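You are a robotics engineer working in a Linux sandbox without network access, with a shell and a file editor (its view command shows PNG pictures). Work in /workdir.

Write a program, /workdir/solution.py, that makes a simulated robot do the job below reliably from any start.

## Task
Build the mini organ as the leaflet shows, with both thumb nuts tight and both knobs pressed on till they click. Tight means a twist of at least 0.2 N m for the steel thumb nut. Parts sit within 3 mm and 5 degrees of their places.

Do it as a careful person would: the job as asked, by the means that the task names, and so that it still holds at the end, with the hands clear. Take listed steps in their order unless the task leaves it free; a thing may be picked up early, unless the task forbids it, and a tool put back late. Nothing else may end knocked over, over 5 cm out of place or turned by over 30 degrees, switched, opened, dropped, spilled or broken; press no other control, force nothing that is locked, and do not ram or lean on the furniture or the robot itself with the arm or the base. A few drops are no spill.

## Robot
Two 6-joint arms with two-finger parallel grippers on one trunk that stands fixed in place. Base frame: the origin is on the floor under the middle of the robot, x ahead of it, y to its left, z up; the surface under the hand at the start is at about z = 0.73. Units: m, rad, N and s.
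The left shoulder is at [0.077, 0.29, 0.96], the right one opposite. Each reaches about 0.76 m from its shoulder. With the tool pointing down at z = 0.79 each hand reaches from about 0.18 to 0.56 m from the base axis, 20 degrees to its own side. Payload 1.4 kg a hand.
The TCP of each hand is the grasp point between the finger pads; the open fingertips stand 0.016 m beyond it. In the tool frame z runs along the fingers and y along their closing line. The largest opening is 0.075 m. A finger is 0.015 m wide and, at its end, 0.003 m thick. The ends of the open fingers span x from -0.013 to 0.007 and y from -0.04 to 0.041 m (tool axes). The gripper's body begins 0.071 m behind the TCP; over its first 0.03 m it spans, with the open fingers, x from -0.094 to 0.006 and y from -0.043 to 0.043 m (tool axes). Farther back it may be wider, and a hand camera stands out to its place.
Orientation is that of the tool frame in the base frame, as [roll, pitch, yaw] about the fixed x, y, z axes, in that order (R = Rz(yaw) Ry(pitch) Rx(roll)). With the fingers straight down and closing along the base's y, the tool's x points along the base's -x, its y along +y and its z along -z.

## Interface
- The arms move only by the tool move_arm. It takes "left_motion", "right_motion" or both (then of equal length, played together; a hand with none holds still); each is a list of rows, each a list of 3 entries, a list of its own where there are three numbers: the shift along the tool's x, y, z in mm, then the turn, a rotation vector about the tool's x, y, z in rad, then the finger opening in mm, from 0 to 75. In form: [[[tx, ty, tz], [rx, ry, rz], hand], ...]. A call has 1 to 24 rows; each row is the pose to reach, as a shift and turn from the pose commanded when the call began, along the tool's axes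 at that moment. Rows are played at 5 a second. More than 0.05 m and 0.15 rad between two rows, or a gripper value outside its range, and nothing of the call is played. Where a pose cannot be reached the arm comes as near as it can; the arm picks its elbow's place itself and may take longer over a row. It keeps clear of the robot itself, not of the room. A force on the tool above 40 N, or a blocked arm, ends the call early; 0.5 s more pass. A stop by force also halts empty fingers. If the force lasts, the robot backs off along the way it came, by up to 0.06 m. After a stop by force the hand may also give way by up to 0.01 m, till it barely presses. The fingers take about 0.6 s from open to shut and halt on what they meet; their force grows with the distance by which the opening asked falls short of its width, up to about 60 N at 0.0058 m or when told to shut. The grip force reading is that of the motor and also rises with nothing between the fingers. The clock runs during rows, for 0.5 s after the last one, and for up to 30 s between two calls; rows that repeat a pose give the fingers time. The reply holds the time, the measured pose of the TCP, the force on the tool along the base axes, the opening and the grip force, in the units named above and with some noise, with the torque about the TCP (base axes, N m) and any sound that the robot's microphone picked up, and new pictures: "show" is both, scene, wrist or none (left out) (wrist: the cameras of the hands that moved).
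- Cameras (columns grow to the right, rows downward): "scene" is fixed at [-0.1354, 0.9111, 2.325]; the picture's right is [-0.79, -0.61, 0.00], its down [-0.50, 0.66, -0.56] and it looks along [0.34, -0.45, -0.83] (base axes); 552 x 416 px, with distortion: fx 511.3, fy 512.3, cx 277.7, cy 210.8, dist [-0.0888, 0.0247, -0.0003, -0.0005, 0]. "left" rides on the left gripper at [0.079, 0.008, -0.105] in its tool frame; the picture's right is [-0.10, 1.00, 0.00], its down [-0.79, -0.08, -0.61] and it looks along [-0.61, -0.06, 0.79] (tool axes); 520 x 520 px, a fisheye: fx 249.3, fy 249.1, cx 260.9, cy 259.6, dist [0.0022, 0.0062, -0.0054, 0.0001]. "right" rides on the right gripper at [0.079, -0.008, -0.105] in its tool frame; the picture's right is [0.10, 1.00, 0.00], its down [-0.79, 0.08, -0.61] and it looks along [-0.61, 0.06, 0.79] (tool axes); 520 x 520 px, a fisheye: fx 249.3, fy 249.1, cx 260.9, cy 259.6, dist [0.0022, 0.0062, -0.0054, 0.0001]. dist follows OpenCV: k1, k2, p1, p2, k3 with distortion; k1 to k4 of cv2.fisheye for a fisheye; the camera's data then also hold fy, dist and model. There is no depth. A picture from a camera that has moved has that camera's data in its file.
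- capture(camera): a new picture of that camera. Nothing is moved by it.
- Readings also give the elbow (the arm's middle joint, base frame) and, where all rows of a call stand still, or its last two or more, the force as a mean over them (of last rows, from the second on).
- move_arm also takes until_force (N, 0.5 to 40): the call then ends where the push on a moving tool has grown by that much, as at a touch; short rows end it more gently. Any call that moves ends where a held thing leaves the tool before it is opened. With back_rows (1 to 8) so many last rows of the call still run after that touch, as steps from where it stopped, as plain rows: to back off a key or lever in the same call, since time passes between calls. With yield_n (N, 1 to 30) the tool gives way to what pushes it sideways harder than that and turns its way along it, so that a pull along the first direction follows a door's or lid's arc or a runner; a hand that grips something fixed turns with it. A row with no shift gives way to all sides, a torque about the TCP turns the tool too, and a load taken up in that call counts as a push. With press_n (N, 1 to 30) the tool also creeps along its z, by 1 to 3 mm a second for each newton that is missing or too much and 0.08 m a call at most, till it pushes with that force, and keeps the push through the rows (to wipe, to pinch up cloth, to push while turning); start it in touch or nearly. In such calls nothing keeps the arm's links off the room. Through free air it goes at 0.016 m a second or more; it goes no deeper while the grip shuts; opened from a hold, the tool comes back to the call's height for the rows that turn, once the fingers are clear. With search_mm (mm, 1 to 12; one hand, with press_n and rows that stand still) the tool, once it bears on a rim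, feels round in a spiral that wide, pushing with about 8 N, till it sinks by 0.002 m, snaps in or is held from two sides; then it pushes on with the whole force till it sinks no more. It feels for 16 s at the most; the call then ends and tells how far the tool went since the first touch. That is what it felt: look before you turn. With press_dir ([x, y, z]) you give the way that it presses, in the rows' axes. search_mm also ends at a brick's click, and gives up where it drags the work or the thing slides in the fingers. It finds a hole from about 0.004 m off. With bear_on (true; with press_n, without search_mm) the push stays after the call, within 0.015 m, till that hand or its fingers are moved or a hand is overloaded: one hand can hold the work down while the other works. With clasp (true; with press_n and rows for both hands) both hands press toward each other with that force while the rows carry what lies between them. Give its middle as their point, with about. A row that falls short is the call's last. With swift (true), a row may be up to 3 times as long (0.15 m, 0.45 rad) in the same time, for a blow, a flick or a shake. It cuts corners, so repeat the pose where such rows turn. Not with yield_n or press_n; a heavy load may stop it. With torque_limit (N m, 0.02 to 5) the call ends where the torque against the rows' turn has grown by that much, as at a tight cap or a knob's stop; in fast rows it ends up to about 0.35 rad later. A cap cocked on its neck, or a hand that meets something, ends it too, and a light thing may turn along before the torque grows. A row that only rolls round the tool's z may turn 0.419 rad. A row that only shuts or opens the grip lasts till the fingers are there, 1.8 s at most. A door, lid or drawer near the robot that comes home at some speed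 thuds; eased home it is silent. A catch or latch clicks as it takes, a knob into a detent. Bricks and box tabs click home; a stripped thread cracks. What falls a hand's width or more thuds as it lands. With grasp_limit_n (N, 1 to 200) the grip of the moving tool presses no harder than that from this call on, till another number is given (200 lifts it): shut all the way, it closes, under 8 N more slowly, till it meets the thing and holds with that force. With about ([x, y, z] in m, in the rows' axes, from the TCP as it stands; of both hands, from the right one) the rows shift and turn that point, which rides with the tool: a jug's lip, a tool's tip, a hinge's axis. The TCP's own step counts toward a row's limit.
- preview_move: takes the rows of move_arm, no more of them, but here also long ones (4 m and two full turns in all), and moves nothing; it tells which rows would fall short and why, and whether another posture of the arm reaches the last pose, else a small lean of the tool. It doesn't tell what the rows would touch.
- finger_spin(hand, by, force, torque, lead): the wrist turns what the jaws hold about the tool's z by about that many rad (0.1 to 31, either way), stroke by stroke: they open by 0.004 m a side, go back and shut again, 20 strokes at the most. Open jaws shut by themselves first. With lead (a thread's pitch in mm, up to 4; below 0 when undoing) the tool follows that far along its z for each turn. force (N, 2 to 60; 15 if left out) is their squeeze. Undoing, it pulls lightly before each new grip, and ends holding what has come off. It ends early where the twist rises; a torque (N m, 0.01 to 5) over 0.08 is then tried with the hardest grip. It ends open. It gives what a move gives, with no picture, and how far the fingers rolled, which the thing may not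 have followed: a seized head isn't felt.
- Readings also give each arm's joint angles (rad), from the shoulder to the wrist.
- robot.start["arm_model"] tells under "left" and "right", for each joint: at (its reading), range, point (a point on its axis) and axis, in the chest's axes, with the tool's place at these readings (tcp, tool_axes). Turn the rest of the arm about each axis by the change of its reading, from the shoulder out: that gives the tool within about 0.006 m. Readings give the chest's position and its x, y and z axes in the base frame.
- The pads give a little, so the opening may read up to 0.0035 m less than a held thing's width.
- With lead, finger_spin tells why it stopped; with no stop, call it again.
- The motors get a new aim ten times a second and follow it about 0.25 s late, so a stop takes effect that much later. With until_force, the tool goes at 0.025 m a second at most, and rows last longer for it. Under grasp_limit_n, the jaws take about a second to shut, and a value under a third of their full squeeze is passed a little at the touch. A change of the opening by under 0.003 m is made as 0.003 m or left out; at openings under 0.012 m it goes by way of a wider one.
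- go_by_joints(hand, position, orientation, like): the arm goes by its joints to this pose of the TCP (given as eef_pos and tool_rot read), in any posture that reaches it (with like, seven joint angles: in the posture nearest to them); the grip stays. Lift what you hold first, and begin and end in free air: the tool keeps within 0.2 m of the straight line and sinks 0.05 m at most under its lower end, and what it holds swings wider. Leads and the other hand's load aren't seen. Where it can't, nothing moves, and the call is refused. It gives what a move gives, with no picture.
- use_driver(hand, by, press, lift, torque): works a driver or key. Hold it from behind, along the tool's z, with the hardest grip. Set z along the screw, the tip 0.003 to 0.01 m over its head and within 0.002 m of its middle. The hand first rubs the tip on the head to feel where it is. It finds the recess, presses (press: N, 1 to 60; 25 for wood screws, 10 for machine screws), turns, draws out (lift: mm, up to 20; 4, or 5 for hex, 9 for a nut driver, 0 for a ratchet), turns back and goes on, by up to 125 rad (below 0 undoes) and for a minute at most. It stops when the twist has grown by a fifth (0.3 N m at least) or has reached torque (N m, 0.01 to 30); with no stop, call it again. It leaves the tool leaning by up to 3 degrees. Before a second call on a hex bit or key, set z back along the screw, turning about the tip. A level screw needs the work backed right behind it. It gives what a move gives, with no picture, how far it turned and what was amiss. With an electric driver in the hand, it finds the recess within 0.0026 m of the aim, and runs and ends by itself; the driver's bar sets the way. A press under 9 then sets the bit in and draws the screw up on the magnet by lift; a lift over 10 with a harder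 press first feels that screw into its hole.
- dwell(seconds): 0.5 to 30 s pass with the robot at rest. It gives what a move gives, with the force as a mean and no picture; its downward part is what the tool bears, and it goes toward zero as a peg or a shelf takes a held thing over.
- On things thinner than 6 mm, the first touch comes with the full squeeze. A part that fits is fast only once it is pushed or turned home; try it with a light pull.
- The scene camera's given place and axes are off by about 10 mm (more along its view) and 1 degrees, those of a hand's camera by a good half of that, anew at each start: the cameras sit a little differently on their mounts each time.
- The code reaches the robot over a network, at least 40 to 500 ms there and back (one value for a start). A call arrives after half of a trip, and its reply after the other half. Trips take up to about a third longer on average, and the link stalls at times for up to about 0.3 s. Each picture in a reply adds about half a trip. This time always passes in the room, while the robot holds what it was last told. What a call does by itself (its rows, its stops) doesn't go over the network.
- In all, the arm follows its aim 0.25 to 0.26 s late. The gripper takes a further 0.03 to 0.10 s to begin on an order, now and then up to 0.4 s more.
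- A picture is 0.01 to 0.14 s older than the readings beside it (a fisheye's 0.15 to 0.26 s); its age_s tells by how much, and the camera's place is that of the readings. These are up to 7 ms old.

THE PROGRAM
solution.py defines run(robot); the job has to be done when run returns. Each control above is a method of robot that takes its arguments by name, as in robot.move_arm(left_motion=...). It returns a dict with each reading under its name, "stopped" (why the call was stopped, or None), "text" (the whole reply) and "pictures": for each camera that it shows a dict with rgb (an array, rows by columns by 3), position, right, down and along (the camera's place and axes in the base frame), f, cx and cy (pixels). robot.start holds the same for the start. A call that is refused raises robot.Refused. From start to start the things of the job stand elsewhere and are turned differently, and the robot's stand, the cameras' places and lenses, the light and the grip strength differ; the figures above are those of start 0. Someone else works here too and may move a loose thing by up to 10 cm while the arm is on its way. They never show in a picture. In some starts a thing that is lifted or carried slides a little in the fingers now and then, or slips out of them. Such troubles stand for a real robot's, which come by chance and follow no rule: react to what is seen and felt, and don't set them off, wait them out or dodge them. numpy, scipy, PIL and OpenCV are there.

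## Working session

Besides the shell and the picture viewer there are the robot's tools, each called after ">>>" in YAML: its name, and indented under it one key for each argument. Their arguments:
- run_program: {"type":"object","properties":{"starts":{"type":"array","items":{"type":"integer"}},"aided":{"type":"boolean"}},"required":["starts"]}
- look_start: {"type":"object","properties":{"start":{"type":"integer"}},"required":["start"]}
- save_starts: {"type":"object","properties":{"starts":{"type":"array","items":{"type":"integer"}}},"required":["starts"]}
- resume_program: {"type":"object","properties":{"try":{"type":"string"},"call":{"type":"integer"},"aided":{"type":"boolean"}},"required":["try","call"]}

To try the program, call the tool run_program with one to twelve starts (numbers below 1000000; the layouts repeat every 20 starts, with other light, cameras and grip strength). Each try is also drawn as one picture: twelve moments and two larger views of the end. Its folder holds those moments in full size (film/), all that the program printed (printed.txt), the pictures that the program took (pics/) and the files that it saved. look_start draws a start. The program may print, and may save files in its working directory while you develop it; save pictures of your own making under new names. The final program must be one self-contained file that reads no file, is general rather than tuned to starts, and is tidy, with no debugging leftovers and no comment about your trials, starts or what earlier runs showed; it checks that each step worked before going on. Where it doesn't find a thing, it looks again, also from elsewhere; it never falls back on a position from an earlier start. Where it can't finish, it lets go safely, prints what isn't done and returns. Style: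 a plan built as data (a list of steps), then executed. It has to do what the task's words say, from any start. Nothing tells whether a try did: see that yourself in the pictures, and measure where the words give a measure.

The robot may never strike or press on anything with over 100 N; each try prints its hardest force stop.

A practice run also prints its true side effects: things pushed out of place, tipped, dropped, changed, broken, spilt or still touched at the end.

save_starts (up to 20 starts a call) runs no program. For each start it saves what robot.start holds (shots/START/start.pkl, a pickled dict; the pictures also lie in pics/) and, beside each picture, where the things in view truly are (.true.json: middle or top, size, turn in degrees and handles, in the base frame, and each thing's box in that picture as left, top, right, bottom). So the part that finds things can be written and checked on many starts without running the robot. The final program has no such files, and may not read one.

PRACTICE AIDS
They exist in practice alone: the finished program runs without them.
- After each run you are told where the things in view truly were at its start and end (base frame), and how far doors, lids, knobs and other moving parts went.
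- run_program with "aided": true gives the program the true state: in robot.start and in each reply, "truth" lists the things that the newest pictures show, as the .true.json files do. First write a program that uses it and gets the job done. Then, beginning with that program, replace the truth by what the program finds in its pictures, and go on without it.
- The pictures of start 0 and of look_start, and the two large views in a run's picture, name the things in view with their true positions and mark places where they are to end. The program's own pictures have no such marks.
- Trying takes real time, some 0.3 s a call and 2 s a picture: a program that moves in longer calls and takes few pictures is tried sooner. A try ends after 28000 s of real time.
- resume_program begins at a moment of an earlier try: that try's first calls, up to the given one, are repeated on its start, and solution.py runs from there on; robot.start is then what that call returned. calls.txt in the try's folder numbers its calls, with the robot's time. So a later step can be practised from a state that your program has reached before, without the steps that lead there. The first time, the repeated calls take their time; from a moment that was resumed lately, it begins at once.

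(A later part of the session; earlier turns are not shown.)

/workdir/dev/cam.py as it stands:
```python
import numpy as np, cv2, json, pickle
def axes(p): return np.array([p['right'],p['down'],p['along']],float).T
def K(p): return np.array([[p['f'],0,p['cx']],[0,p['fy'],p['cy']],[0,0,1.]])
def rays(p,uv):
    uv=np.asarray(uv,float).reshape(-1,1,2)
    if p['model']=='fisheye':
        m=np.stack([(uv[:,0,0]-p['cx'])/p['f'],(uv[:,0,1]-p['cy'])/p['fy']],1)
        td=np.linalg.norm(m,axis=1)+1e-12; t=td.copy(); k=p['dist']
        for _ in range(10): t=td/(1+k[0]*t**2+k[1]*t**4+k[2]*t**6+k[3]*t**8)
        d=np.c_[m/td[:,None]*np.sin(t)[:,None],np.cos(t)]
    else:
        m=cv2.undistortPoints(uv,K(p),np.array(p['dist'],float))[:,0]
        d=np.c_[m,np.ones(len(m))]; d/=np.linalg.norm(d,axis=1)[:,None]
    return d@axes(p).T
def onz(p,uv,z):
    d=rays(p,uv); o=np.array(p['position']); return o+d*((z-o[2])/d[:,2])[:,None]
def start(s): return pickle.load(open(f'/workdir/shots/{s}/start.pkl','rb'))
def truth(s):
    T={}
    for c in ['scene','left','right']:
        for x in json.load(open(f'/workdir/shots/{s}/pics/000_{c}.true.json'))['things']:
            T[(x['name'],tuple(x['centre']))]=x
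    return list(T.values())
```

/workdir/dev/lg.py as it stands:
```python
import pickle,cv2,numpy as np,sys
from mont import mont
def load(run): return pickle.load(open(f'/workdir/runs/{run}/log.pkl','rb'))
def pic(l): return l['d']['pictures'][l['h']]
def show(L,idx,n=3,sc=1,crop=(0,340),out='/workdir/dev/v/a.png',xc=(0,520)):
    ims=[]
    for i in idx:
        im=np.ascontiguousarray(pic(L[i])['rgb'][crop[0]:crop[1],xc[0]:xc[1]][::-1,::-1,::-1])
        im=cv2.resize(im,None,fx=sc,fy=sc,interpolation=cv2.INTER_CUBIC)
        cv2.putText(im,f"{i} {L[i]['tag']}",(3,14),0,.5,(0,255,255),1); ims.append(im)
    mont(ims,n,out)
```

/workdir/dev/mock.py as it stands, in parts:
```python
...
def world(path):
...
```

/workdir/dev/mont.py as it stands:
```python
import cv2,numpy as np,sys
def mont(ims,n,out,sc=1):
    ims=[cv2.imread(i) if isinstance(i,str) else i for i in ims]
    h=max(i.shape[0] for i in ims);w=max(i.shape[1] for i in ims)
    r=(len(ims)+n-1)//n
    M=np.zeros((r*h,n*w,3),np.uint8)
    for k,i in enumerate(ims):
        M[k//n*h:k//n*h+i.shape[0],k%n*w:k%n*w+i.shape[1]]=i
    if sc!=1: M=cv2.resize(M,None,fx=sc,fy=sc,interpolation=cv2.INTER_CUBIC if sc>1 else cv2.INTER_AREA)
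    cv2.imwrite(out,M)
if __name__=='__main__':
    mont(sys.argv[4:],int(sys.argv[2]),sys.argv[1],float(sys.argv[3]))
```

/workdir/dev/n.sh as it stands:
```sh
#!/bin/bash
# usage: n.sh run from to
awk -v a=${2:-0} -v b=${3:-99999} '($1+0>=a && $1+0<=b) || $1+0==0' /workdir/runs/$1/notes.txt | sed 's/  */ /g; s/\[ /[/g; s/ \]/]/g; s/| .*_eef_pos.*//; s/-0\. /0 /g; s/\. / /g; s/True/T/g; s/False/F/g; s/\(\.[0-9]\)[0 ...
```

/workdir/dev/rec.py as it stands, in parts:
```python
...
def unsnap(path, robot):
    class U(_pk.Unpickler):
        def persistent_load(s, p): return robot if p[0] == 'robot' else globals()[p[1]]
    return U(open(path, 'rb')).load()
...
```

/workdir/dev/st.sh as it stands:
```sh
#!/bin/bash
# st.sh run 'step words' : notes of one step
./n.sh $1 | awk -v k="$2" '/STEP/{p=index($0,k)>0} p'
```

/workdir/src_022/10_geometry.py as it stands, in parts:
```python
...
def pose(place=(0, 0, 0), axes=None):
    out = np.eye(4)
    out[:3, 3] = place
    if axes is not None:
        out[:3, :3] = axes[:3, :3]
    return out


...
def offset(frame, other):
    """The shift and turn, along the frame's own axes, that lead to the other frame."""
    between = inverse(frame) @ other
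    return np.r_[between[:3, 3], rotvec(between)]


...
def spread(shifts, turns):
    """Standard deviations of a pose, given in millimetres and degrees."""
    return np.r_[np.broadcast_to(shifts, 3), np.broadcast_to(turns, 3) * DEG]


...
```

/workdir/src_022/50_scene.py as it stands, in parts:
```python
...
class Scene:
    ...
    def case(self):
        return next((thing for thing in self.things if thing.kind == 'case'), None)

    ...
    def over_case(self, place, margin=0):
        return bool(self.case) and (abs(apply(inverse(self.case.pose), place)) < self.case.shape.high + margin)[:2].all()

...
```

```bash
cd /workdir; cat src/70_grasps.py
```

```text
# ---------------------------------------------------------------- choosing grasps and places

# A grasp has the tool's pose in the thing's frame, the width that it spans, its cost, how the thing
# has to lean when it is put down, and the kind that it is after that.
Grasp = namedtuple('Grasp', 'tool width cost rest outcome')
Move = namedtuple('Move', 'cost thing arm grasp taken place seat')
HOVER = 70.


def holds(kind):
    """Where an upright thing may be taken: the fingertips' place, the width there, the tool's yaw, and a cost."""
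    if kind in WHITE_KEYS:
        left, right = TAIL_CUTS[kind]
        middle, width = (right - left) / 2, 22.3 - left - right
        return ([((x, middle, z), width, 0, cost) for x, z, cost in ((-12, 4, 0), (-2, 4, 0.1), (-8, 9.5, 0.15), (22, 5, 0.4), (52, 4, 0.9))]
                + [((-48, 0, 5), 22.3, 0, 0.9)])
    return {
        'black key': [((x, 0, z), 10.3, 0, cost) for x, z, cost in ((0, 17.5, 0), (-25, 17.5, 0.5), (33, 6, 0.9))],
        'strip': [((0, y, z), 13.8, 90, abs(y) / 80 + z - 0.8) for y in (0, 25, -25, 50, -50) for z in (0.8, 2.3)],
        'board': [((0, 0, 7), 23.8, 0, 0), ((0, 0, 6), 13.6, 90, 0.1)],
        'cover': [((0, y, z), 58.5, 90, abs(y) / 70 + z / 30) for y in (0, 23.5, -23.5, 50, -50, 80, -80) for z in (2.5, 5.2)],
        'nut': [((0, 0, 4.5), 24, yaw, 0) for yaw in range(0, 180, 30)],
        'knob': [((0, 0, 4.5), 21.5, yaw, 0) for yaw in range(0, 180, 30)],
        'case': [((-89, y, 14), 6, 90, 0) for y in (0, 20, -20, 40, -40, 60, -60)]
        + [((x, y, 22), 23.2, 0, 0.3) for x in (-78, -45, -10) for y in (106.1, -106.1)],
    }[kind]


def upright_grasps(kind):
    for (tips, width, yaw, cost), flip, pitch in itertools.product(holds(kind), (0, 180), (-37, -30, -20, -10, 0, 5, 10, 20, 30, 38, 45)):
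        tool = shift(*tips) @ shift(z=5 * abs(np.sin(pitch * DEG))) @ pointing((yaw + flip) * DEG, pitch * DEG) @ shift(z=-FINGER_TIP)
        if all(gripper_shape(round(width + 2)).distance(apply(inverse(tool @ shift(x)), SHAPES[kind].points)).min() > 0 for x in (-2, 2)):
            yield Grasp(tool, width, cost + (abs(pitch) / 12 if kind in ROUND else abs(pitch - 4) / 70), np.eye(4), kind)


# How a toppled part is taken, in its upright frame: the point between the pads, how far the tips go beyond it,
# the way that they close, the width, and the leans from which the part falls on by itself.
TOPPLED_HOLDS = {
    **dict.fromkeys(WHITE_KEYS, [((x, 0, 8), 3, (0, 0, 1), 16, (32,)) for x in (-42, -5)]),
    'black key': [((-13, 0, 21.4), 1.5, (0.987, 0, 0.16), 67, (10,)), ((-5, 0, 13.4), 1.5, (0, 0, 1), 26.8, ())],
    'strip': [((0, 9.25, 4), 2, (0, 0, 1), 8, (40,))],
    'nut': [((0, 0, 8.5), 5, (1, 0, 0), 24, (15, 30)), ((0, 0, 7), 5, (0, 0, 1), 14, ())],
    'knob': [((0, 0, 8), 5, (1, 0, 0), 21.5, (15, 30)), ((0, 0, 7.9), 5, (0, 0, 1), 15.8, ())],
    'nut upside down': [((0, 0, 7), 1, (1, 0, 0), 24, (6, 13))],
    'knob upside down': [((0, 0, 7.8), 2, (1, 0, 0), 21.5, (10, 20))],
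}


def toppled_grasps(kind):
    """The grasps that turn a toppled part towards upright, and those that only move it to where that is easier."""
    part, frame, turned = TOPPLED[kind]
    upturned = turned != part
    fall = frame @ inverse(TOPPLED[turned].frame) if upturned else frame
    pitches = (-29, -15, 0, 15, 30) if part == 'black key' else (-37, -28, -15, 0, 15, 30, 44)
    for (point, depth, closing, width, leans), yaw, pitch in itertools.product(
            TOPPLED_HOLDS[kind if upturned else part], range(0, 360, 30 if upturned else 180), pitches):
        across = frame[:3, :3] @ closing
        tool = shift(*apply(frame, point)) @ pointing(np.arctan2(-across[0], across[1]) + yaw * DEG, pitch * DEG) @ shift(z=depth - FINGER_TIP)
        yield Grasp(tool, width, 10 + width / 20 + abs(pitch) / 50, np.eye(4), kind)
        for angle in leans:
            rest = turn(*unit(rotvec(fall)) * angle * DEG) @ inverse(turn(z=yaw % 180 * DEG) @ fall)
            rest = shift(z=-apply(rest, SHAPES[kind].corners)[:, 2].min()) @ rest
            if apply(rest @ tool, gripper_shape(round(width)).corners)[:, 2].min() > 1:
                yield Grasp(tool, width, (pitch / 50) ** 2 + (np.pi - lean(rest @ tool)) ** 2 + angle / 60, rest, turned)


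@lru_cache(maxsize=None)
def grasps(kind):
    return list(toppled_grasps(kind) if kind in TOPPLED else upright_grasps(kind))


def askew(grasp, yaw, roll):
    """The tool's pose for taking a thing at a slant, which the closing fingers then straighten."""
    tips = shift(*apply(grasp.tool, (0, 0, FINGER_TIP)))
    lift = shift(z=max((grasp.width / 2 + 6) * abs(roll) * DEG + 0.8 - tips[2, 3], 0))
    return lift @ tips @ turn(z=yaw * DEG) @ turn(*np.cross(grasp.tool[:3, 1], UP) * roll * DEG) @ inverse(tips) @ grasp.tool


def most_slant(kind):
    """The greatest yaw from which the closing fingers surely straighten a thing, and do not pinch it by its corners."""
    return 0 if kind in TOPPLED and PART_OF[kind] == 'black key' else 18 if PART_OF[kind] in ('board', *ROUND) else 54


def rolled(tool):
    """Whether one finger stands higher than the other, so that it may miss a flat thing or hold it cocked."""
    return abs(tool[2, 1]) > 0.1


def around_nut(axis, yaw, height=0.):
    """The tool's pose for turning a nut about the z of a frame at its middle."""
    return shift(z=height + 10 * lean(axis)) @ axis @ shift(z=FINGER_TIP - 4.5) @ pointing(yaw, 0) @ shift(1.5)


class Planner:
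    """Finds the arm and the grasp that take a thing to its seat, or to a spot from which that can be done."""

    SLANTS = [(yaw, roll) for yaw in (0, 18, -18, 36, -36, 54, -54) for roll in (0, 8, -8, 17, -17)]
    DETOUR = 2.
    # A hand that leans more than this sees too little of where its load is over the pins.
    FLATTEST_VIEW = 33 * DEG
    # How far from the mat's edge round things are kept, so that they cannot roll off the table.
    ROLLING_ROOM = 90.

    def __init__(self, scene, arms):
        self.scene, self.arms = scene, arms

    def room(self, tool, gap, bodies):
        """How far the gripper stays from the chest and from some bodies, each a kind and a pose; up to 12 mm."""
        gripper = gripper_shape(round(gap))
        least = min(12., off_chest(*apply(tool, gripper_outline(round(gap))).T).min() - 6)
        for kind, frame in bodies:
            shape, between = OBSTACLES[kind], inverse(frame) @ tool
            if length(between[:3, 3] - shape.middle) < shape.radius + 170:
                points = apply(between, gripper.points)
                points = points[shape.bounds.distance(points) < 12]
                if len(points):
                    least = min(least, shape.distance(points).min(), gripper.distance(apply(inverse(between), shape.points)).min())
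        corners = apply(tool, gripper.corners)
        return least if (corners[:, 2] > self.scene.mat.floor(corners)).all() else -1.

    def others(self, thing):
        return [(other.kind, other.pose) for other in self.scene.things if other is not thing]

    def opening(self, thing, frame, tool, width):
        """The opening that leaves the fingers most room around a thing at a pose, and that room."""
        bodies, best = self.others(thing) + [(thing.kind, frame)], (width + 6, -9.)
        for gap in sorted({min(WIDE_OPEN, width + extra) for extra in (26, 18, 12, 7)}, reverse=True):
            if best[1] < (gap - width) / 2:
                best = max(best, (gap, self.room(frame @ tool, gap, bodies)), key=lambda option: option[1])
        return best

    def drop(self, thing, seat, grasp, heights):
        """The first of some heights over its seat at which the fingers have room to let the thing go; else endless."""
        return next((height for height in heights
                     if self.room(self.scene.case.pose @ shift(z=height) @ seat @ grasp.tool, grasp.width + 4, self.others(thing)) > 0), np.inf)

    @staticmethod
    def strain(arm, tools, width):
        """How awkward it is to come down to each of the poses, with the fingers open for a certain width."""
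        return np.maximum(arm.strain(tools, min(width + 12, WIDE_OPEN)), 0.5 * arm.strain(aloft(tools))).reshape(tools.shape[:-2])

    def pickups(self, thing, slants, choice=None):
        """All ways to take the thing up, as moves that lead nowhere yet."""
        options = [(grasp, askew(grasp, *slant), length(slant) / 12 + 9 * (abs(slant[0]) > most_slant(thing.kind)))
                   for grasp in choice or grasps(thing.kind) for slant in slants]
        tools, width = thing.pose @ np.array([option[1] for option in options]), max(option[0].width for option in options)
        strains = np.array([self.strain(arm, tools, width) for arm in self.arms]) + [option[2] for option in options]
        for failed in thing.failed_grasps:
            strains += 1 + 3 / (1 + (((tools - thing.pose @ failed) * (2, 2, 2, 1 / 15)) ** 2).sum((1, 2)))
        strains[:, tools[:, 2, 2] > -0.55] = np.inf
        strains[:, [rolled(taken) and apply(taken, (0, 0, FINGER_TIP))[2] + abs(taken[2, 1]) * grasp.width / 2 > thing.shape.high[2] - 4.5
                    for grasp, taken, _ in options]] = np.inf
        moves = []
        for number in np.argsort(strains.min(0) + [option[0].cost for option in options])[:70]:
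            grasp, taken, _ = options[number]
            room = self.opening(thing, thing.pose, taken, grasp.width)[1] if np.isfinite(strains[:, number]).any() else 0
            if room > 1:
                straightened = taken @ inverse(grasp.tool)
                hit = self.in_the_way(thing, thing.pose @ straightened) if abs(heading(straightened)) > 0.1 else []
                cost = grasp.cost + max(0, 4 / room - 0.8) + 1.5 * len(hit) + 3 * (self.scene.case in hit)
                moves += [Move(cost + strain, thing, arm, grasp, taken, None, None)
                          for arm, strain in zip(self.arms, strains[:, number]) if np.isfinite(strain)]
        return moves

    def seatings(self, thing, seat):
        """All ways to set the thing on its seat, as moves that start nowhere yet."""
        part, moves = thing.part, []
        turns = 12 if part in ROUND else 2 if part in ('strip', 'board') else 1
        seats = np.array([seat @ turn(z=2 * np.pi * number / turns) for number in range(turns)])
        tools = (self.scene.case.pose @ seats)[:, None] @ np.array([grasp.tool for grasp in grasps(part)])
        drops = (0, 3, 6.8) if part in WHITE_KEYS else (0, 2)
        for arm in self.arms:
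            for grasp, strains in zip(grasps(part), self.strain(arm, tools, WIDE_OPEN).T):
                for number in np.argsort(strains)[:min(4, np.isfinite(strains).sum())]:
                    cost = 1.5 * strains[number] + 2 * grasp.cost + self.drop(thing, seats[number], grasp, drops) / 10
                    cost += max(np.pi - lean(grasp.tool) - self.FLATTEST_VIEW, 0) / (2 * DEG)
                    if np.isfinite(cost):
                        moves.append(Move(cost, thing, arm, grasp, None, None, seats[number]))
                        break
        return moves

    def spots(self, thing, outcome, reserved):
        """The free places on the mat for what a thing will be, and a cost for how tight each is."""
        mat, shape = self.scene.mat, SHAPES[outcome]
        free = ((mat.inside(mat.cells) > -4) & (mat.cells[..., 0] > CHEST_FRONT + 35)).astype(np.uint8)
        for corners in [apply(frame, SHAPES[kind].corners) for kind, frame in self.others(thing)] + reserved:
            cv2.fillConvexPoly(free, cv2.convexHull(np.round((corners - mat.cells[0, 0])[:, :2] / mat.CELL).astype(np.int32)), 0)
        clear = cv2.distanceTransform(free, cv2.DIST_L2, 3) * mat.CELL
        outline = np.array(list(itertools.product(*(np.linspace(low, high, int(2 + (high - low) / 18))
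                                                    for low, high in zip(shape.low[:2], shape.high[:2])), [0])))
        stride = 6 if thing.part in ROUND else 3
        cells = np.argwhere(clear[::stride, ::stride] > 14) * stride
        frames, costs = [], []
        for yaw in np.arange(0, 360, 30 if thing.part in ROUND else 15) * DEG + heading(mat.frame):
            steps = np.round(apply(turn(z=yaw), outline)[:, :2] / mat.CELL).astype(int) @ (1, clear.shape[1])
            gaps = clear.take(steps[:, None] + cells @ (clear.shape[1], 1), mode='clip').min(0)
            kept = (gaps > 13) & ((gaps < 26) | (cells % 6 == 0).all(1))
            frames += [flat(*mat.cells[row, column], yaw) for row, column in cells[kept]]
            costs += list(((36 if outcome == thing.kind else 70) - gaps[kept]).clip(0) / 12)
        return np.reshape(frames, (-1, 4, 4)), np.array(costs)

    def cheapest_at(self, moves, frames):
        """For each frame, the least cost of one of the moves with the thing put there, and that move's number."""
        tools = [move.grasp.rest @ move.grasp.tool for move in moves]
        rows = 2 if moves[0].grasp.outcome in ROUND else slice(3)
        unlike = {(moves[n].arm, *tools[n][rows, :3].round(2).flat, round(tools[n][1, 3] / 120)): n
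                  for n in np.argsort([-move.cost for move in moves])}
        best = list(unlike.values())
        costs = np.array([moves[n].cost + self.strain(moves[n].arm, frames @ tools[n], moves[n].grasp.width) for n in best])
        return costs.min(0), np.array(best)[costs.argmin(0)]

    def reach_cost(self, frames):
        """How hard it is to work straight down on the studs and shafts, with the case at each of the frames."""
        total = 0
        for x, y, toll in ((STUD_X, STUD_Y, 1), (SHAFT_X, SHAFT_Y, 0.12)):
            for side in (1, -1):
                total += np.min([arm.strain(frames @ shift(x, side * y, 85) @ pointing(-0.3 * arm.side, pitch * DEG)) + pitch * toll
                                 for arm in self.arms for pitch in (0, 5, 10, 20)], axis=0).clip(0, 20)
        return total

    @staticmethod
    def swept(thing, frame):
        """The corners of the area that a thing crosses as it slides to a frame, with a margin."""
        corners = thing.shape.bounds.corners + 15 * np.sign(thing.shape.bounds.corners)
        return np.vstack([apply(thing.pose, corners), apply(frame, corners)])

    def in_the_way(self, thing, frame):
        hull = ConvexHull(self.swept(thing, frame)[:, :2]).equations
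        return [other for other in self.scene.things if other is not thing and not other.parent
                and (apply(other.pose, other.shape.points)[:, :2] @ hull[:, :2].T + hull[:, 2]).max(1).min() < 0]

    def handy_place(self):
        """Where the case is best worked on, weighing the reach against the trouble of getting it there."""
        case = self.scene.case
        steps = np.array(list(itertools.product(range(-140, 1, 10), range(-130, 131, 10))))
        frames = np.array([shift(*step) @ case.pose for step in steps])
        costs = self.reach_cost(frames) + np.linalg.norm(steps, axis=1) / 100 + steps.any(1)
        costs[[self.scene.mat.inside(apply(frame, case.shape.bounds.corners)).min() < -7 or frame[0, 3] < 335 for frame in frames]] += 99
        return min((cost + sum(0.7 + (other.kind in WHITE_KEYS) for other in self.in_the_way(case, frame)), n, frame)
                   for n, (cost, frame) in enumerate(zip(costs, frames)) if cost < costs.min() + 4)[2]

    def plan_pull(self, frame):
        """The best move that draws the case to a frame, held where the pull does not turn it; or None."""
        case = self.scene.case
        way = unit((inverse(case.pose) @ frame)[:3, 3])
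        ahead = [grasp._replace(cost=grasp.cost + abs(np.cross(way, tips)[2]) / 20)
                 for grasp in grasps('case') for tips in [apply(grasp.tool, (0, 0, FINGER_TIP))] if way @ tips > 70]
        moves = [move._replace(cost=move.cost + self.strain(move.arm, frame @ move.grasp.tool, move.grasp.width), place=frame)
                 for move in self.pickups(case, self.SLANTS[:1], ahead)]
        return min((move for move in moves if np.isfinite(move.cost)), key=lambda move: move.cost, default=None)

    def plan_rake(self, thing):
        """The best move that draws a far thing nearer with both fingertips behind it, or None."""
        middle, moves = apply(thing.pose, thing.shape.middle), []
        across = wrapped(2 * heading(thing.pose) + np.pi * (thing.part in KEYS)) / 2
        behind = flat(*middle[:2], self.scene.mat.floor(middle) + 6, across)
        behind = behind @ shift(apply(inverse(behind) @ thing.pose, thing.shape.corners)[:, 0].max() + 20)
        for step in itertools.product(range(-200, -20, 25), (0, 25, -25, 50, -50)):
            place = shift(*step) @ thing.pose
            others = self.in_the_way(thing, place)
            if self.scene.case not in others and self.scene.mat.inside(apply(place, thing.shape.corners)).min() > 0:
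                for arm, pitch in itertools.product(self.arms, (10, 20, 30, 38)):
                    tool = behind @ pointing(0, pitch * DEG) @ shift(z=-FINGER_TIP)
                    cost = arm.strain([tool, shift(*step) @ tool]).sum() + len(others) + abs(step[1] / step[0]) * 4 + pitch / 50
                    cost += abs(length((place[:3, 3] - arm.chain.points[0])[:2]) - 400) / 15
                    if np.isfinite(cost) and self.room(tool, WIDE_OPEN, self.others(None)) > 1:
                        moves.append(Move(cost, thing, arm, None, inverse(thing.pose) @ tool, place, None))
        return min(moves, key=lambda move: move.cost, default=None)

    def plan_inward(self, arm, thing):
        """A free, low way that brings a held thing in from the table's edge, as a list of tool poses; or None."""
        place = thing.pose[:3, 3]
        lifted = shift(z=MAT_TOP + 12 - place[2]) @ arm.pose
        for step in np.outer((1, 0.7, 0.4), (self.scene.mat.nearest(place, self.ROLLING_ROOM) - place)[:2]):
            tools = [shift(*share * step) @ lifted for share in np.linspace(0.06, 1, 5)]
            if (length(step) > 20 and np.isfinite(arm.strain(tools, arm.gap)).all() and not self.in_the_way(thing, shift(*step) @ thing.pose)
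                    and min(self.room(tool, arm.gap, self.others(thing)) for tool in tools) > 3):
                return [tools[0], tools[-1]]
        return None

    def plan_put(self, pickups, seatings, reserved):
        """The best of the pickups with a free spot to end at, from which the thing can be taken on; or None."""
        thing, outcome = pickups[0].thing, pickups[0].grasp.outcome
        frames, costs = self.spots(thing, outcome, list(reserved))
        if not len(frames):
            return None
        first, numbers = self.cheapest_at(pickups, frames)
        if not seatings or outcome in TOPPLED:
            seatings = [Move(grasp.cost, thing, arm, grasp._replace(rest=np.eye(4)), None, None, None)
                        for arm in self.arms for grasp in grasps(outcome) if outcome in PARTS or grasp.outcome != outcome]
        relays = [Move(grasp.cost + 2 * self.DETOUR, thing, arm, grasp._replace(rest=np.eye(4)), None, None, None)
                  for arm in {move.arm for move in seatings} - {move.arm for move in pickups} for grasp in grasps(outcome)]
        second, sequels = self.cheapest_at(seatings + relays, frames)
        costs += first + second.clip(0, 14) + self.DETOUR
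        costs += 9 * ((abs(frames - thing.pose) * (40, 40, 40, 1)).max((1, 2)) < 15)
        costs += sum(np.linalg.norm((frames - end.pose)[:, :2, 3], axis=1) for end in (thing, self.scene.case)) / 1500
        costs += (thing.part in ROUND) * (self.ROLLING_ROOM - self.scene.mat.inside(frames[:, :3, 3])).clip(0) / 50
        for number in np.argsort(costs)[:min(300, np.isfinite(costs).sum())]:
            move = pickups[numbers[number]]._replace(cost=costs[number], place=frames[number])
            needed = [move.grasp] + [(seatings + relays)[sequels[number]].grasp] * (outcome in TOPPLED)
            if all(self.room(shift(z=3) @ move.place @ grasp.rest @ grasp.tool, grasp.width + 7, self.others(thing)) > 3 for grasp in needed):
                return move
        return None

    def plan(self, thing, seat, reserved=(), beat=np.inf):
        """The best next move for a thing, or None. Without a seat it is only put out of the reserved areas."""
        pickups = self.pickups(thing, self.SLANTS[:1])
        if min((move.cost for move in pickups), default=9) > 2.5:
            pickups += self.pickups(thing, self.SLANTS[1:])
        seatings = [] if seat is None else self.seatings(thing, seat)
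        moves = [pickup._replace(cost=pickup.cost + seating.cost, seat=seating.seat) for pickup in pickups for seating in seatings
                 if pickup.arm is seating.arm and pickup.grasp is seating.grasp and not rolled(pickup.taken)]
        for outcome in sorted({move.grasp.outcome for move in pickups if seatings or seat is None}):
            some = [move for move in pickups if move.grasp.outcome == outcome]
            least = min(move.cost for move in some) + min((move.cost for move in seatings), default=0)
            if least + self.DETOUR < min([move.cost for move in moves] + [beat]):
                moves += filter(None, [self.plan_put(some, seatings, reserved)])
        return min((move for move in moves if move.cost < beat), key=lambda move: move.cost, default=None)

    def plan_strokes(self, middle):
        """The best arm and axis for turning a nut, and the yaws at which the clockwise strokes begin and end.

        The axis leans toward the shoulder where the nut is too far for an upright hand.
        """
        yaws, options = np.arange(2 * np.pi, -2 * np.pi, -0.1), []
        for arm, angle in itertools.product(self.arms, (0, 2, 4, 6, 9, 12, 16)):
            axis = shift(*middle) @ turn(*unit(np.cross(middle - arm.chain.points[0], UP)) * angle * DEG)
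            strains = self.strain(arm, np.array([around_nut(axis, yaw) for yaw in yaws]), WIDE_OPEN) + angle / 2
            for count in range(14, 38):
                worst = np.lib.stride_tricks.sliding_window_view(strains, count).max(1)
                options.append((worst.min() + 100 / count, arm, axis, yaws[worst.argmin()], yaws[worst.argmin() + count - 1]))
        cost, *best = min(options, key=lambda option: option[0])
        return best if np.isfinite(cost) else None
```

```bash
cd /workdir/dev; for s in 180 186 188; do echo == $s; W=150 ./st.sh 022_start$s "contact strip" | grep -v search | head -30; done
```

```text
== 180
 58 200 STEP lay the contact strip in
 58 200 PLAN ('strip', [421.0, -223.0], 'right', 'cost 0.0', [0.0, 0.0, 1.0], 'pitch 5', F)
 60 208 pick strip T moved [0 0 0 0 0.1 0.] miss [2.3 -0.1 1.6]
 61 211 pick strip T moved [0.1 0 0 0 0.1 -0.] miss [-0.1 1.4 -1.4]
 63 215 shut [-0.1 -0.5 0.3 -0.1 0.1 -0.1] gap 12.9 of 13.8 14.3
 65 222 carry TT [0.1 0.7 -1 0.6 0.5 0.2] at [1.3 -0.5 31.3 0.6 0.6 -0.1]
 65 222 DROP over seat strip
 69 229 STUCK the strip has slipped out of the fingers
 75 251 things + ['strip'] - []
 75 251 verify strip [339.4 48.5]
 76 255 PLAN None
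 77 258 PLAN None
 77 258 RAKE None
 78 265 things + ['black key'] - []
 78 265 verify black key [517.3 503.1]
 79 269 things + ['black key'] - []
 80 272 things + ['black key', 'black key'] - []
 80 272 verify black key [575.6 502.1]
 81 276 verify black key [707 513.1]
 82 279 things + [] - ['black key']
103 366 STUCK the strip cannot be reached
103 366 PLAN None
105 378 PLAN None
105 378 RAKE None
128 477 STUCK the strip cannot be reached
128 477 PLAN None
130 489 PLAN None
130 489 RAKE None
153 586 STUCK the strip cannot be reached
153 586 FAILED lay the contact strip in
== 186
 61 192 STEP lay the contact strip in
 61 192 PLAN ('strip', [335.0, -440.0], 'right', 'cost 0.0', [0.0, 0.0, 1.0], 'pitch 5', F)
 63 200 pick strip T moved [0 0 0 0 0 -0.] miss [0.6 -1.3 -0.4]
 64 202 pick strip T moved [0.1 0 0 0 0 -0.] miss [0.8 -0.6 0.1]
 66 206 shut [-1.7 -1.5 0.4 0.2 -0.4 -0.4] gap 13.2 of 13.8 15.4
 69 215 carry TT [-0.1 -1.5 -0.1 -0.7 0.2 -0.1] at [-0.3 -0.4 32.1 -0.3 0.4 -0.1]
 69 215 DROP over seat strip
 73 221 STUCK the strip has slipped out of the fingers
 78 242 things + ['strip'] - []
 78 242 verify strip [326.3 -82.4]
 80 252 PLAN None
 81 259 things + ['knob on its side'] - []
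 81 259 verify knob on its side [179.8 152.1]
 83 271 things + [] - ['knob on its side']
 83 271 PLAN None
 83 271 RAKE None
106 371 STUCK the strip cannot be reached
106 371 PLAN None
107 375 PLAN None
107 375 RAKE None
131 479 STUCK the strip cannot be reached
131 479 PLAN None
132 484 PLAN None
132 484 RAKE None
136 503 things + ['black key'] - []
136 503 verify black key [179.7 253.2]
137 507 things + [] - ['black key']
157 592 STUCK the strip cannot be reached
157 592 FAILED lay the contact strip in
== 188
 43 140 STEP lay the contact strip in
 43 140 PLAN ('strip', [230.0, 75.0], 'left', 'cost 0.3', [0.0, 0.0, 1.0], 'pitch 5', F)
 47 154 pick strip T moved [0 0 0 0 0.1 -0.] miss [0.1 0.8 -0.9]
 49 158 pick strip T moved [-0.1 0 0 0 0.1 -0.] miss [-0.2 -0.2 -1.1]
 51 161 shut [0 -0.1 1.1 0.2 -0.4 -0.] gap 13.2 of 13.8 15.5
 53 167 carry TT [-0.2 -0.4 -2 -1.2 -0.4 -0.] at [0.8 0.1 30 -0.7 -0.7 -0.1]
 53 167 DROP over seat strip
 57 173 STUCK the strip has slipped out of the fingers
 64 196 things + ['strip'] - []
 64 196 verify strip [330.9 84.5]
 66 207 PLAN None
 67 211 PLAN None
 67 211 RAKE None
 81 263 things + ['knob on its side'] - []
 81 263 verify knob on its side [164.2 -397.4]
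 82 268 things + [] - ['knob on its side']
 90 302 things + ['knob on its side'] - []
 90 302 verify knob on its side [245.1 -397.8]
 91 306 things + [] - ['knob on its side']
 92 311 STUCK the strip cannot be reached
 92 311 PLAN None
 94 322 PLAN None
 94 322 RAKE None
109 377 things + ['knob on its side'] - []
109 377 verify knob on its side [164.7 -397.8]
110 382 things + [] - ['knob on its side']
117 412 things + ['knob on its side', 'knob on its side'] - []
117 412 verify knob on its side [268 -396.6]
118 417 things + [] - ['knob on its side', 'knob on its side']
119 422 STUCK the strip cannot be reached
```

```bash
cd /workdir/dev; cat t44.py; cat core.py | head -40; cat > t56.py <<'E'
import sys, glob
from core import *
for s in sys.argv[2:]:
    d = '/workdir/runs/%s_start%s' % tuple(s.split('.'))
    for f in sorted(glob.glob(d + '/snap_*'))[:5]:
        w, _ = unsnap(f, None)
        for t in w.scene.things:
            if t.part == sys.argv[1] and w.scene.over_case(t.pose[:3, 3]):
                print(s, f[-8:], t.kind, getattr(t.parent, 'kind', t.parent), offset(w.scene.case.pose, t.pose) / spread(1, 1))
E
python t56.py strip 022.180 022.182 022.184 022.186 022.188 022.190
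```

```text
from mock import *
r,w=world('/workdir/runs/%s/snap_%04d.pkl'%(sys.argv[1].replace('.','_start'),int(sys.argv[2])))
P=w.planner
for t in w.scene.loose(sys.argv[3]):
    print(t.kind,t.pose[:3,3],heading(t.pose)/DEG)
    pk=P.pickups(t,P.SLANTS[:1])
    for o in {m.grasp.outcome for m in pk}:
        some=[m for m in pk if m.grasp.outcome==o]
        print(' ',o,[(m.arm.name[0],round(float(m.cost),1),round(np.arcsin(-m.grasp.tool[2,0])/DEG),round(heading(m.grasp.tool)/DEG),m.grasp.width) for m in sorted(some,key=lambda m:m.cost)[:6]])
        seat=[s.arguments[-1] for s in make_plan() if sys.argv[3] in s.name or sys.argv[3] in s.arguments[:-1]][-1]
        m=P.plan_put(some,P.seatings(t,seat),[]);print('   put',m and (m.cost,m.arm.name,m.place[:2,3],heading(m.place)/DEG))
import os
os.environ.setdefault('OPENBLAS_NUM_THREADS','1')
import glob,time,sys,pickle
for _f in sorted(glob.glob('/workdir/'+os.environ.get('SRC','src')+'/[0-9]*.py')): exec(compile(open(_f).read(),_f,'exec'))
from lg import load,pic,show
from mont import mont
import cam
np.set_printoptions(precision=2,suppress=True,linewidth=200)
def draw(picture,matches,sc=2,crop=(0,360),xc=(0,520),label='',gamma=.75):
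    im=cv2.resize(np.ascontiguousarray((255*(picture['rgb'][...,::-1]/255.)**gamma).astype(np.uint8)),None,fx=sc,fy=sc,interpolation=cv2.INTER_CUBIC)
    for m in matches:
        if not len(m.index): continue
        uv=m.search_lines()[0]; hits=getattr(m,'hits',np.zeros(len(uv)))
        for q,hh in zip(uv,hits):
            cv2.circle(im,tuple(np.round(((q+.5)*sc-.5)*8).astype(int)),7,(0,255,0) if hh>.5 else (255,0,255),-1,cv2.LINE_AA,3)
    im=np.ascontiguousarray(im[int(crop[0]*sc):int(crop[1]*sc),int(xc[0]*sc):int(xc[1]*sc)][::-1,::-1]); cv2.putText(im,label,(3,14),0,.5,(0,255,255),1)
    return im
PC=dict(mat=(60,110,60),table=(120,190,220),brown=(30,60,110),orange=(0,140,255),felt=(160,60,200),red=(0,0,255),green=(0,255,0),blue=(255,120,0),white=(255,255,255),steel=(255,255,0),black=(90,0,90))
def classes(v,crop=(0,360)):
    im=sum(v.chances[k][...,None]*np.array(c) for k,c in PC.items()).clip(0,255).astype(np.uint8)
    return np.ascontiguousarray(im[crop[0]:crop[1]][::-1,::-1])
def records(run):
    f=open(glob.glob('/workdir/runs/%s/rec.pkl'%run)[0],'rb');out=[]
    while True:
        try: out.append(pickle.load(f))
        except Exception: return out
def undo(d): return dict(d,pictures={k:dict(v,rgb=cv2.imdecode(v['rgb'],1)) for k,v in d['pictures'].items()})
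class Replay:
    class Refused(Exception): pass
    def __init__(s,run,n=0):
        s.calls=[r for r in records(run) if r[0]=='call'];s.start=undo(s.calls[0][4]);s.n=n
    def __getattr__(s,name):
        def call(**kw):
            s.n+=1;return undo(s.calls[s.n][4])
        return call
def note(*a): print(*a)
def topmap(sc,s=None,k=2.):
    im=np.full((int(620/k),int(1150/k),3),255,np.uint8);o=sc.case.pose[:3,3] if sc.case else np.array([400,0,0])
    P=lambda p:np.round(np.c_[(575-p[:,1]+o[1])/k,(320-p[:,0]+o[0])/k]).astype(np.int32)
    cv2.polylines(im,[P(apply(sc.mat.frame,[(a*sc.mat.half[0],b*sc.mat.half[1],0) for a,b in((1,1),(1,-1),(-1,-1),(-1,1))]))],True,(0,120,0))Traceback (most recent call last):
  File "/workdir/dev/t56.py", line 6, in <module>
    w, _ = unsnap(f, None)
           ^^^^^^
NameError: name 'unsnap' is not defined
```

```bash
cd /workdir/dev; W=150 ./st.sh 022_start182 "contact strip" | grep -v search | head -50;  W=150 ./st.sh 022_start190 "contact strip" | grep -v search | head -14; python v.py -s 1.0 -n 3 -r 022.180:77 022.186:81 022.188:67
```

```text
 49 162 STEP lay the contact strip in
 49 162 PLAN ('strip', [421.0, 390.0], 'left', 'cost 0.0', [0.0, 0.0, 1.0], 'pitch 5', F)
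 51 172 pick strip T moved [0 0.1 0.1 0 0.1 -0.] miss [0.4 0.6 -0.9]
 52 174 pick strip T moved [0 0 0.1 -0.1 0.3 -0.] miss [-1.3 -0.7 -1.6]
 54 178 shut [0.9 0.5 0 0.1 -0.1 0.1] gap 13.2 of 13.8 14.3
 57 187 carry TT [0 0.1 -0.3 -0.9 1.1 -0.2] at [-0.6 -1.5 31.7 -0.9 1.1 -0.2]
 57 187 DROP over seat strip
 61 193 STUCK the strip has slipped out of the fingers
 71 228 things + ['strip'] - []
 71 228 verify strip [382.7 -9.3]
 72 231 PLAN ('strip', [379.0, -3.0], 'right', 'cost 0.0', [0.0, 0.0, 1.0], 'pitch 5', F)
 73 238 pick strip T moved [4.9 -4.3 0.3 1.5 1.3 1.4] miss [-5.1 5.5 -1.6]
 75 242 pick strip T moved [4.8 -4.4 -1.1 2.5 1.9 1.3] miss [-1.7 1.3 0.7]
 77 246 shut [-2.6 -3.8 -2.6 1 -0.2 0.1] gap 0.5 of 13.8 0.1
 78 247 PICK FAILED strip
 79 249 PLAN ('strip', [384.0, -8.0], 'left', 'cost 1.5', [0.0, 0.0, 1.0], 'pitch 5', F)
 82 262 pick strip T moved [1.7 -0.9 -0.7 -0.8 0.8 0.] miss [-1.8 2.2 -0.2]
 84 268 pick strip T moved [1.5 -0.9 -0.9 -1 1.5 -0.] miss [-0.6 0 -0.6]
 86 272 shut [0.9 -0.3 -1.2 -0.1 0.3 -0.1] gap 0.0 of 13.8 0.8
 87 273 PICK FAILED strip
 88 275 PLAN ('strip', [386.0, -8.0], 'right', 'cost 4.2', [0.0, -25.0, 1.0], 'pitch 5', F)
 90 288 pick strip T moved [0.4 0.3 -0.2 0.2 0.6 0.] miss [2 -0.1 0.4]
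 92 294 pick strip T moved [0.3 0.2 -0.7 0.2 1 -0.1] miss [0.4 1.8 2.6]
 94 298 shut [1.3 -0.5 -2.3 0.1 0.2 0.3] gap 0.0 of 13.8 0.0
 95 299 PICK FAILED strip
120 391 PLAN ('strip', [386.0, -1.0], 'left', 'cost 5.8', [0.0, -25.0, 1.0], 'pitch 5', F)
123 404 pick strip T moved [-0.1 1.1 -1.4 0 0.8 0.] miss [-1 0 1.2]
125 411 pick strip T moved [-0.1 1.9 -3 -0.3 1.2 0.] miss [-1.7 -1.9 1.1]
128 416 shut [0.5 0.9 -0.7 -0.3 0.2 0.1] gap 12.7 of 13.8 15.2
129 417 carry TT [0.3 0.6 1.1 0.2 1.4 -0.1] at [0.6 4.9 31.2 0.5 1.6 0.2]
130 419 STOP move_arm stopped in row 5 (left hand): the held thing left the tool; the commanded pose is now the measured one t: 418.9 
130 419 STUCK the strip has slipped out of the fingers
136 440 things + ['strip'] - []
136 440 verify strip [385.1 -8.6]
138 449 PLAN None
139 452 PLAN None
139 452 RAKE None
163 543 STUCK the strip cannot be reached
163 543 PLAN None
164 548 PLAN None
164 548 RAKE None
168 565 things + ['black key'] - []
168 565 verify black key [562.4 497.4]
189 644 STUCK the strip cannot be reached
189 644 FAILED lay the contact strip in
 80 253 STEP lay the contact strip in
 80 253 PLAN ('strip', [397.0, 316.0], 'left', 'cost 0.0', [0.0, 0.0, 1.0], 'pitch 5', F)
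 82 262 things + [] - ['E/B key']
 82 262 pick strip T moved [-0.1 0 0.1 0 0 0.] miss [0.9 0.2 -0.8]
 83 265 pick strip T moved [-0.1 0 0.2 0 -0.1 -0.] miss [-0.5 -0.5 -0.1]
 85 269 shut [-0.8 -0.1 0.5 -0.2 -0.1 -0.1] gap 12.9 of 13.8 16.4
 87 279 carry TT [0.1 -1.1 -1.2 -1.1 -0.1 -0.8] at [0.5 1 29.3 -0.9 -0.3 -0.7]
 87 279 DROP over seat strip
 91 284 STUCK the strip has slipped out of the fingers
 97 306 things + ['strip'] - []
 97 306 verify strip [330.7 -11.3]
104 335 PLAN None
105 342 PLAN None
105 342 RAKE None
```

View /workdir/dev/v/a.png

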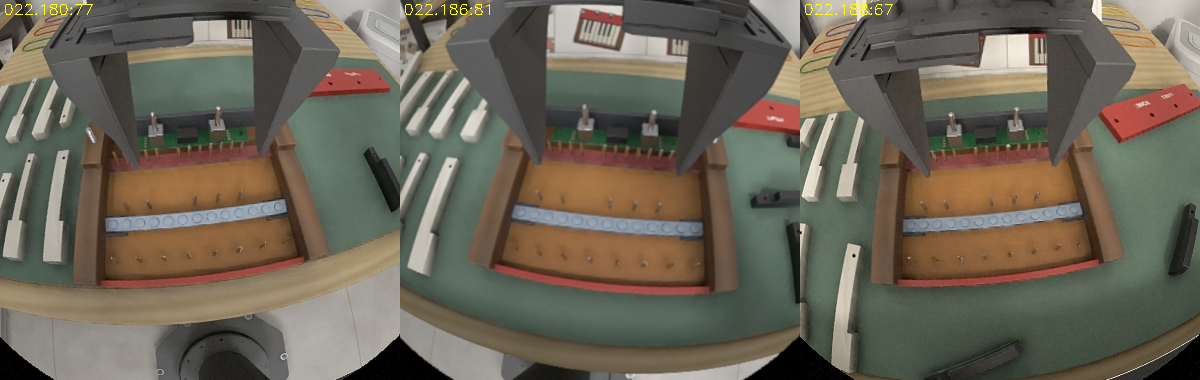

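```bash
cd /workdir/dev; cat > t56.py <<'E'
from mock import *
for s in sys.argv[2:]:
    d = '/workdir/runs/%s_start%s' % tuple(s.split('.'))
    for f in sorted(glob.glob(d + '/snap_*'))[2:4]:
        r, w = world(f)
        for t in w.scene.things:
            if t.part == sys.argv[1] and w.scene.over_case(t.pose[:3, 3]):
                print(s, f[-8:], t.kind, getattr(t.parent, 'kind', t.parent), offset(w.scene.case.pose, t.pose) / spread(1, 1))
E
python t56.py strip 022.180 022.182 022.184 022.186 022.188 022.190
```

```text
022.180 0153.pkl strip None [-27.   -0.5  13.3   0.  -16.2  -0.1]
022.182 0189.pkl strip None [-28.6  -2.1  13.    0.1 -12.2  -0.1]
022.184 0093.pkl strip case [-29.7  -0.1  12.   -0.6  -0.1   0. ]
022.186 0157.pkl strip None [-29.    0.8  12.    0.1  -6.7   0.2]
022.188 0145.pkl strip None [-28.7   0.3  11.8   0.1  -6.9   0.3]
022.190 0181.pkl strip None [-28.7   0.8  12.1   0.1  -3.5  -0.2]
```

```bash
cd /workdir/dev; cat sl.py; timeout 500 python sl.py 2>&1 | tail -60 | cut -c1-170
```

```text
from core import *
import subprocess
for path in sorted(glob.glob('/workdir/runs/0[12][0-9]_start*')):
    run=os.path.basename(path)
    if not os.path.exists(path+'/notes.txt') or 'held thing left' not in open(path+'/notes.txt').read(): continue
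    R=records(run);last=None
    for i,r in enumerate(R):
        if r[0]=='look': last=r
        if r[0]=='call' and 'held thing left' in str(r[4].get('stopped')):
            name='left' if 'left_motion' in r[3] else 'right'
            prev=[q for q in R[:i] if q[0]=='call' and q[2]=='move_arm'][-1];p0=np.array(prev[4][name+'_eef_pos'])*1000;p1=np.array(r[4][name+'_eef_pos'])*1000
            k,P,_=min(last[4]['things'],key=lambda t:length((t[1]-last[4]['tool'])[:2,3])+100*(t[0]=='case'))
            old=[q[:2,3] for kk,q,_ in last[4]['things'] if q is not P]
            new=next(([(kk,(q[:2,3]-P[:2,3]).round().tolist()) for kk,q,_ in x[4]['things'] if k.split(' on ')[0] in kk and min(length(q[:2,3]-o) for o in old)>8] for x in R[i:i+40] if x[0]=='look' and any(k.split(' on ')[0] in kk and min(length(q[:2,3]-o) for o in old)>8 for kk,q,_ in x[4]['things'])),None)
            print(run,r[1],k,P[:2,3].round(),r[4]['stopped'][11:18],'of',len(r[3][name+'_motion']),'dt %.1f'%(r[4]['t']-prev[4]['t']),'moved',(p1-p0).round(),'->',new)
011_start12 43 nut [332. 407.] row 6 ( of 22 dt 1.7 moved [ 0. -1. 83.] -> [('nut', [-7.0, -3.0])]
011_start14 32 cover [ 439. -281.] row 6 ( of 8 dt 2.3 moved [ 0.  0. 83.] -> [('cover', [-3.0, 0.0])]
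012_start1 205 nut [410. -48.] row 3 ( of 12 dt 3.5 moved [1. 4. 1.] -> [('nut', [7.0, -7.0])]
012_start1 224 nut [417. -54.] row 8 ( of 8 dt 5.3 moved [-16.  -2.  -1.] -> [('nut', [-9.0, 4.0])]
012_start13 112 nut [460. 150.] row 7 ( of 12 dt 5.3 moved [ 19. -12.   1.] -> [('nut', [0.0, 0.0])]
012_start13 137 nut [432. 173.] row 5 ( of 12 dt 3.9 moved [ 4. 10.  4.] -> [('nut', [-27.0, 14.0])]
012_start14 89 nut [ 448. -136.] row 3 ( of 3 dt 1.8 moved [-3. -5.  2.] -> [('nut', [0.0, -0.0])]
012_start5 142 nut [422. -22.] row 1 ( of 12 dt 3.5 moved [ 4. -2.  6.] -> [('nut', [10.0, 7.0])]
013_start50 43 knob [357.  51.] row 7 ( of 7 dt 2.0 moved [  0.  -0. -61.] -> [('knob', [75.0, -277.0])]
013_start50 373 nut [437. 266.] row 7 ( of 8 dt 1.9 moved [ 0. -0. 92.] -> [('nut on its side', [-9.0, -26.0])]
013_start58 582 nut [454. 421.] row 19  of 20 dt 4.8 moved [ -40. -270.  106.] -> [('nut on its side', [2.0, -288.0])]
015_start1 56 C/F key [207. 181.] row 5 ( of 9 dt 1.7 moved [26.  2. 71.] -> [('C/F key', [5.0, 1.0])]
016_start64 249 cover [ 514. -316.] row 8 ( of 23 dt 2.2 moved [  0.  -0. 101.] -> [('cover', [-4.0, -1.0])]
016_start67 257 cover [ 480. -361.] row 7 ( of 20 dt 2.9 moved [-1.  0. 95.] -> [('cover', [-0.0, 0.0])]
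016_start67 356 nut [309.  85.] row 8 ( of 22 dt 3.0 moved [  0.   0. 116.] -> [('nut', [-6.0, 19.0])]
017_start81 334 black key on its right side [360. 258.] row 7 ( of 7 dt 2.7 moved [ 2. -3. 46.] -> [('black key on its right side', [12.0, 29.0])]
017_start91 306 black key on its right side [319. -54.] row 1 ( of 1 dt 1.6 moved [-1. -5. -0.] -> [('black key', [55.0, 223.0]), ('black key', [53.0, 199.0]), ('black ke
017_start91 321 black key on its right side [313. -32.] row 7 ( of 7 dt 2.8 moved [ -3.   1. -64.] -> [('black key on its right side', [20.0, 309.0])]
017_start91 538 knob [189. 489.] row 10  of 19 dt 2.5 moved [  86. -176.  -20.] -> [('knob', [131.0, -132.0])]
017_start95 315 black key on its right side [ 380. -145.] row 1 ( of 1 dt 1.2 moved [0. 1. 1.] -> [('black key on its right side', [0.0, 0.0])]
017_start95 461 nut [445. 504.] row 5 ( of 17 dt 2.0 moved [ -2. -45.   2.] -> [('nut', [-76.0, -365.0])]
019_start103 23 strip [380. -26.] row 8 ( of 8 dt 3.3 moved [  0.   0. 106.] -> [('strip', [2.0, 1.0])]
019_start106 322 nut on its side [266. 376.] row 7 ( of 9 dt 1.8 moved [  1.  -1. 105.] -> [('nut on its side', [-10.0, -2.0])]
019_start116 316 nut [193. 392.] row 7 ( of 9 dt 2.5 moved [ 46.   1. 112.] -> None
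019_start118 339 cover [ 537. -168.] row 6 ( of 19 dt 2.3 moved [-0. -1. 83.] -> [('cover', [-6.0, -1.0])]
019_start118 512 knob [ 535. -290.] row 10  of 21 dt 3.0 moved [ -2.  12. 102.] -> [('knob upside down', [-11.0, 37.0])]
020_start129 650 nut [311. 281.] row 6 ( of 22 dt 2.0 moved [ 1.  1. 92.] -> [('nut', [1.0, -2.0])]
020_start130 561 nut [ 433. -162.] row 14  of 14 dt 5.6 moved [-9. 18.  8.] -> [('nut', [0.0, -0.0])]
020_start130 563 nut [ 433. -162.] row 8 ( of 14 dt 3.8 moved [-25.  -6.   5.] -> [('nut', [0.0, -0.0])]
020_start133 428 nut on its side [384. 186.] row 8 ( of 8 dt 2.7 moved [  4.  -3. 100.] -> [('nut on its side', [-67.0, 21.0])]
020_start139 216 high C key [678. 333.] row 7 ( of 8 dt 2.5 moved [-1.  1. 90.] -> [('high C key', [20.0, -19.0])]
020_start139 584 nut on its side [409. 257.] row 9 ( of 20 dt 2.3 moved [  1.   1. 101.] -> [('nut on its side', [-69.0, -59.0])]
021_start168 126 E/B key [288. 276.] row 8 ( of 18 dt 2.1 moved [  0.  -0. 116.] -> [('E/B key', [-0.0, 1.0])]
021_start170 80 strip [396. 316.] row 22  of 22 dt 5.4 moved [ -14. -176.  -69.] -> None
021_start176 174 black key [ 272. -180.] row 8 ( of 21 dt 2.0 moved [  2.  -2. 112.] -> [('black key', [1.0, -5.0])]
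021_start178 52 board [ 503. -171.] row 6 ( of 7 dt 1.5 moved [  1.   2. -53.] -> [('board', [-115.0, 165.0])]
021_start178 166 D/G/A key on its left side [424. 541.] row 11  of 19 dt 2.7 moved [  63. -174.   10.] -> [('D/G/A key on its left side', [186.0, -259.0])]
021_start178 403 nut [ 412. -154.] row 7 ( of 7 dt 1.8 moved [ -0.  -2. -41.] -> [('nut', [-17.0, -25.0])]
022_start182 130 strip [386.  -2.] row 5 ( of 5 dt 1.6 moved [ -0.  -7. -23.] -> [('strip', [-1.0, -7.0])]
```

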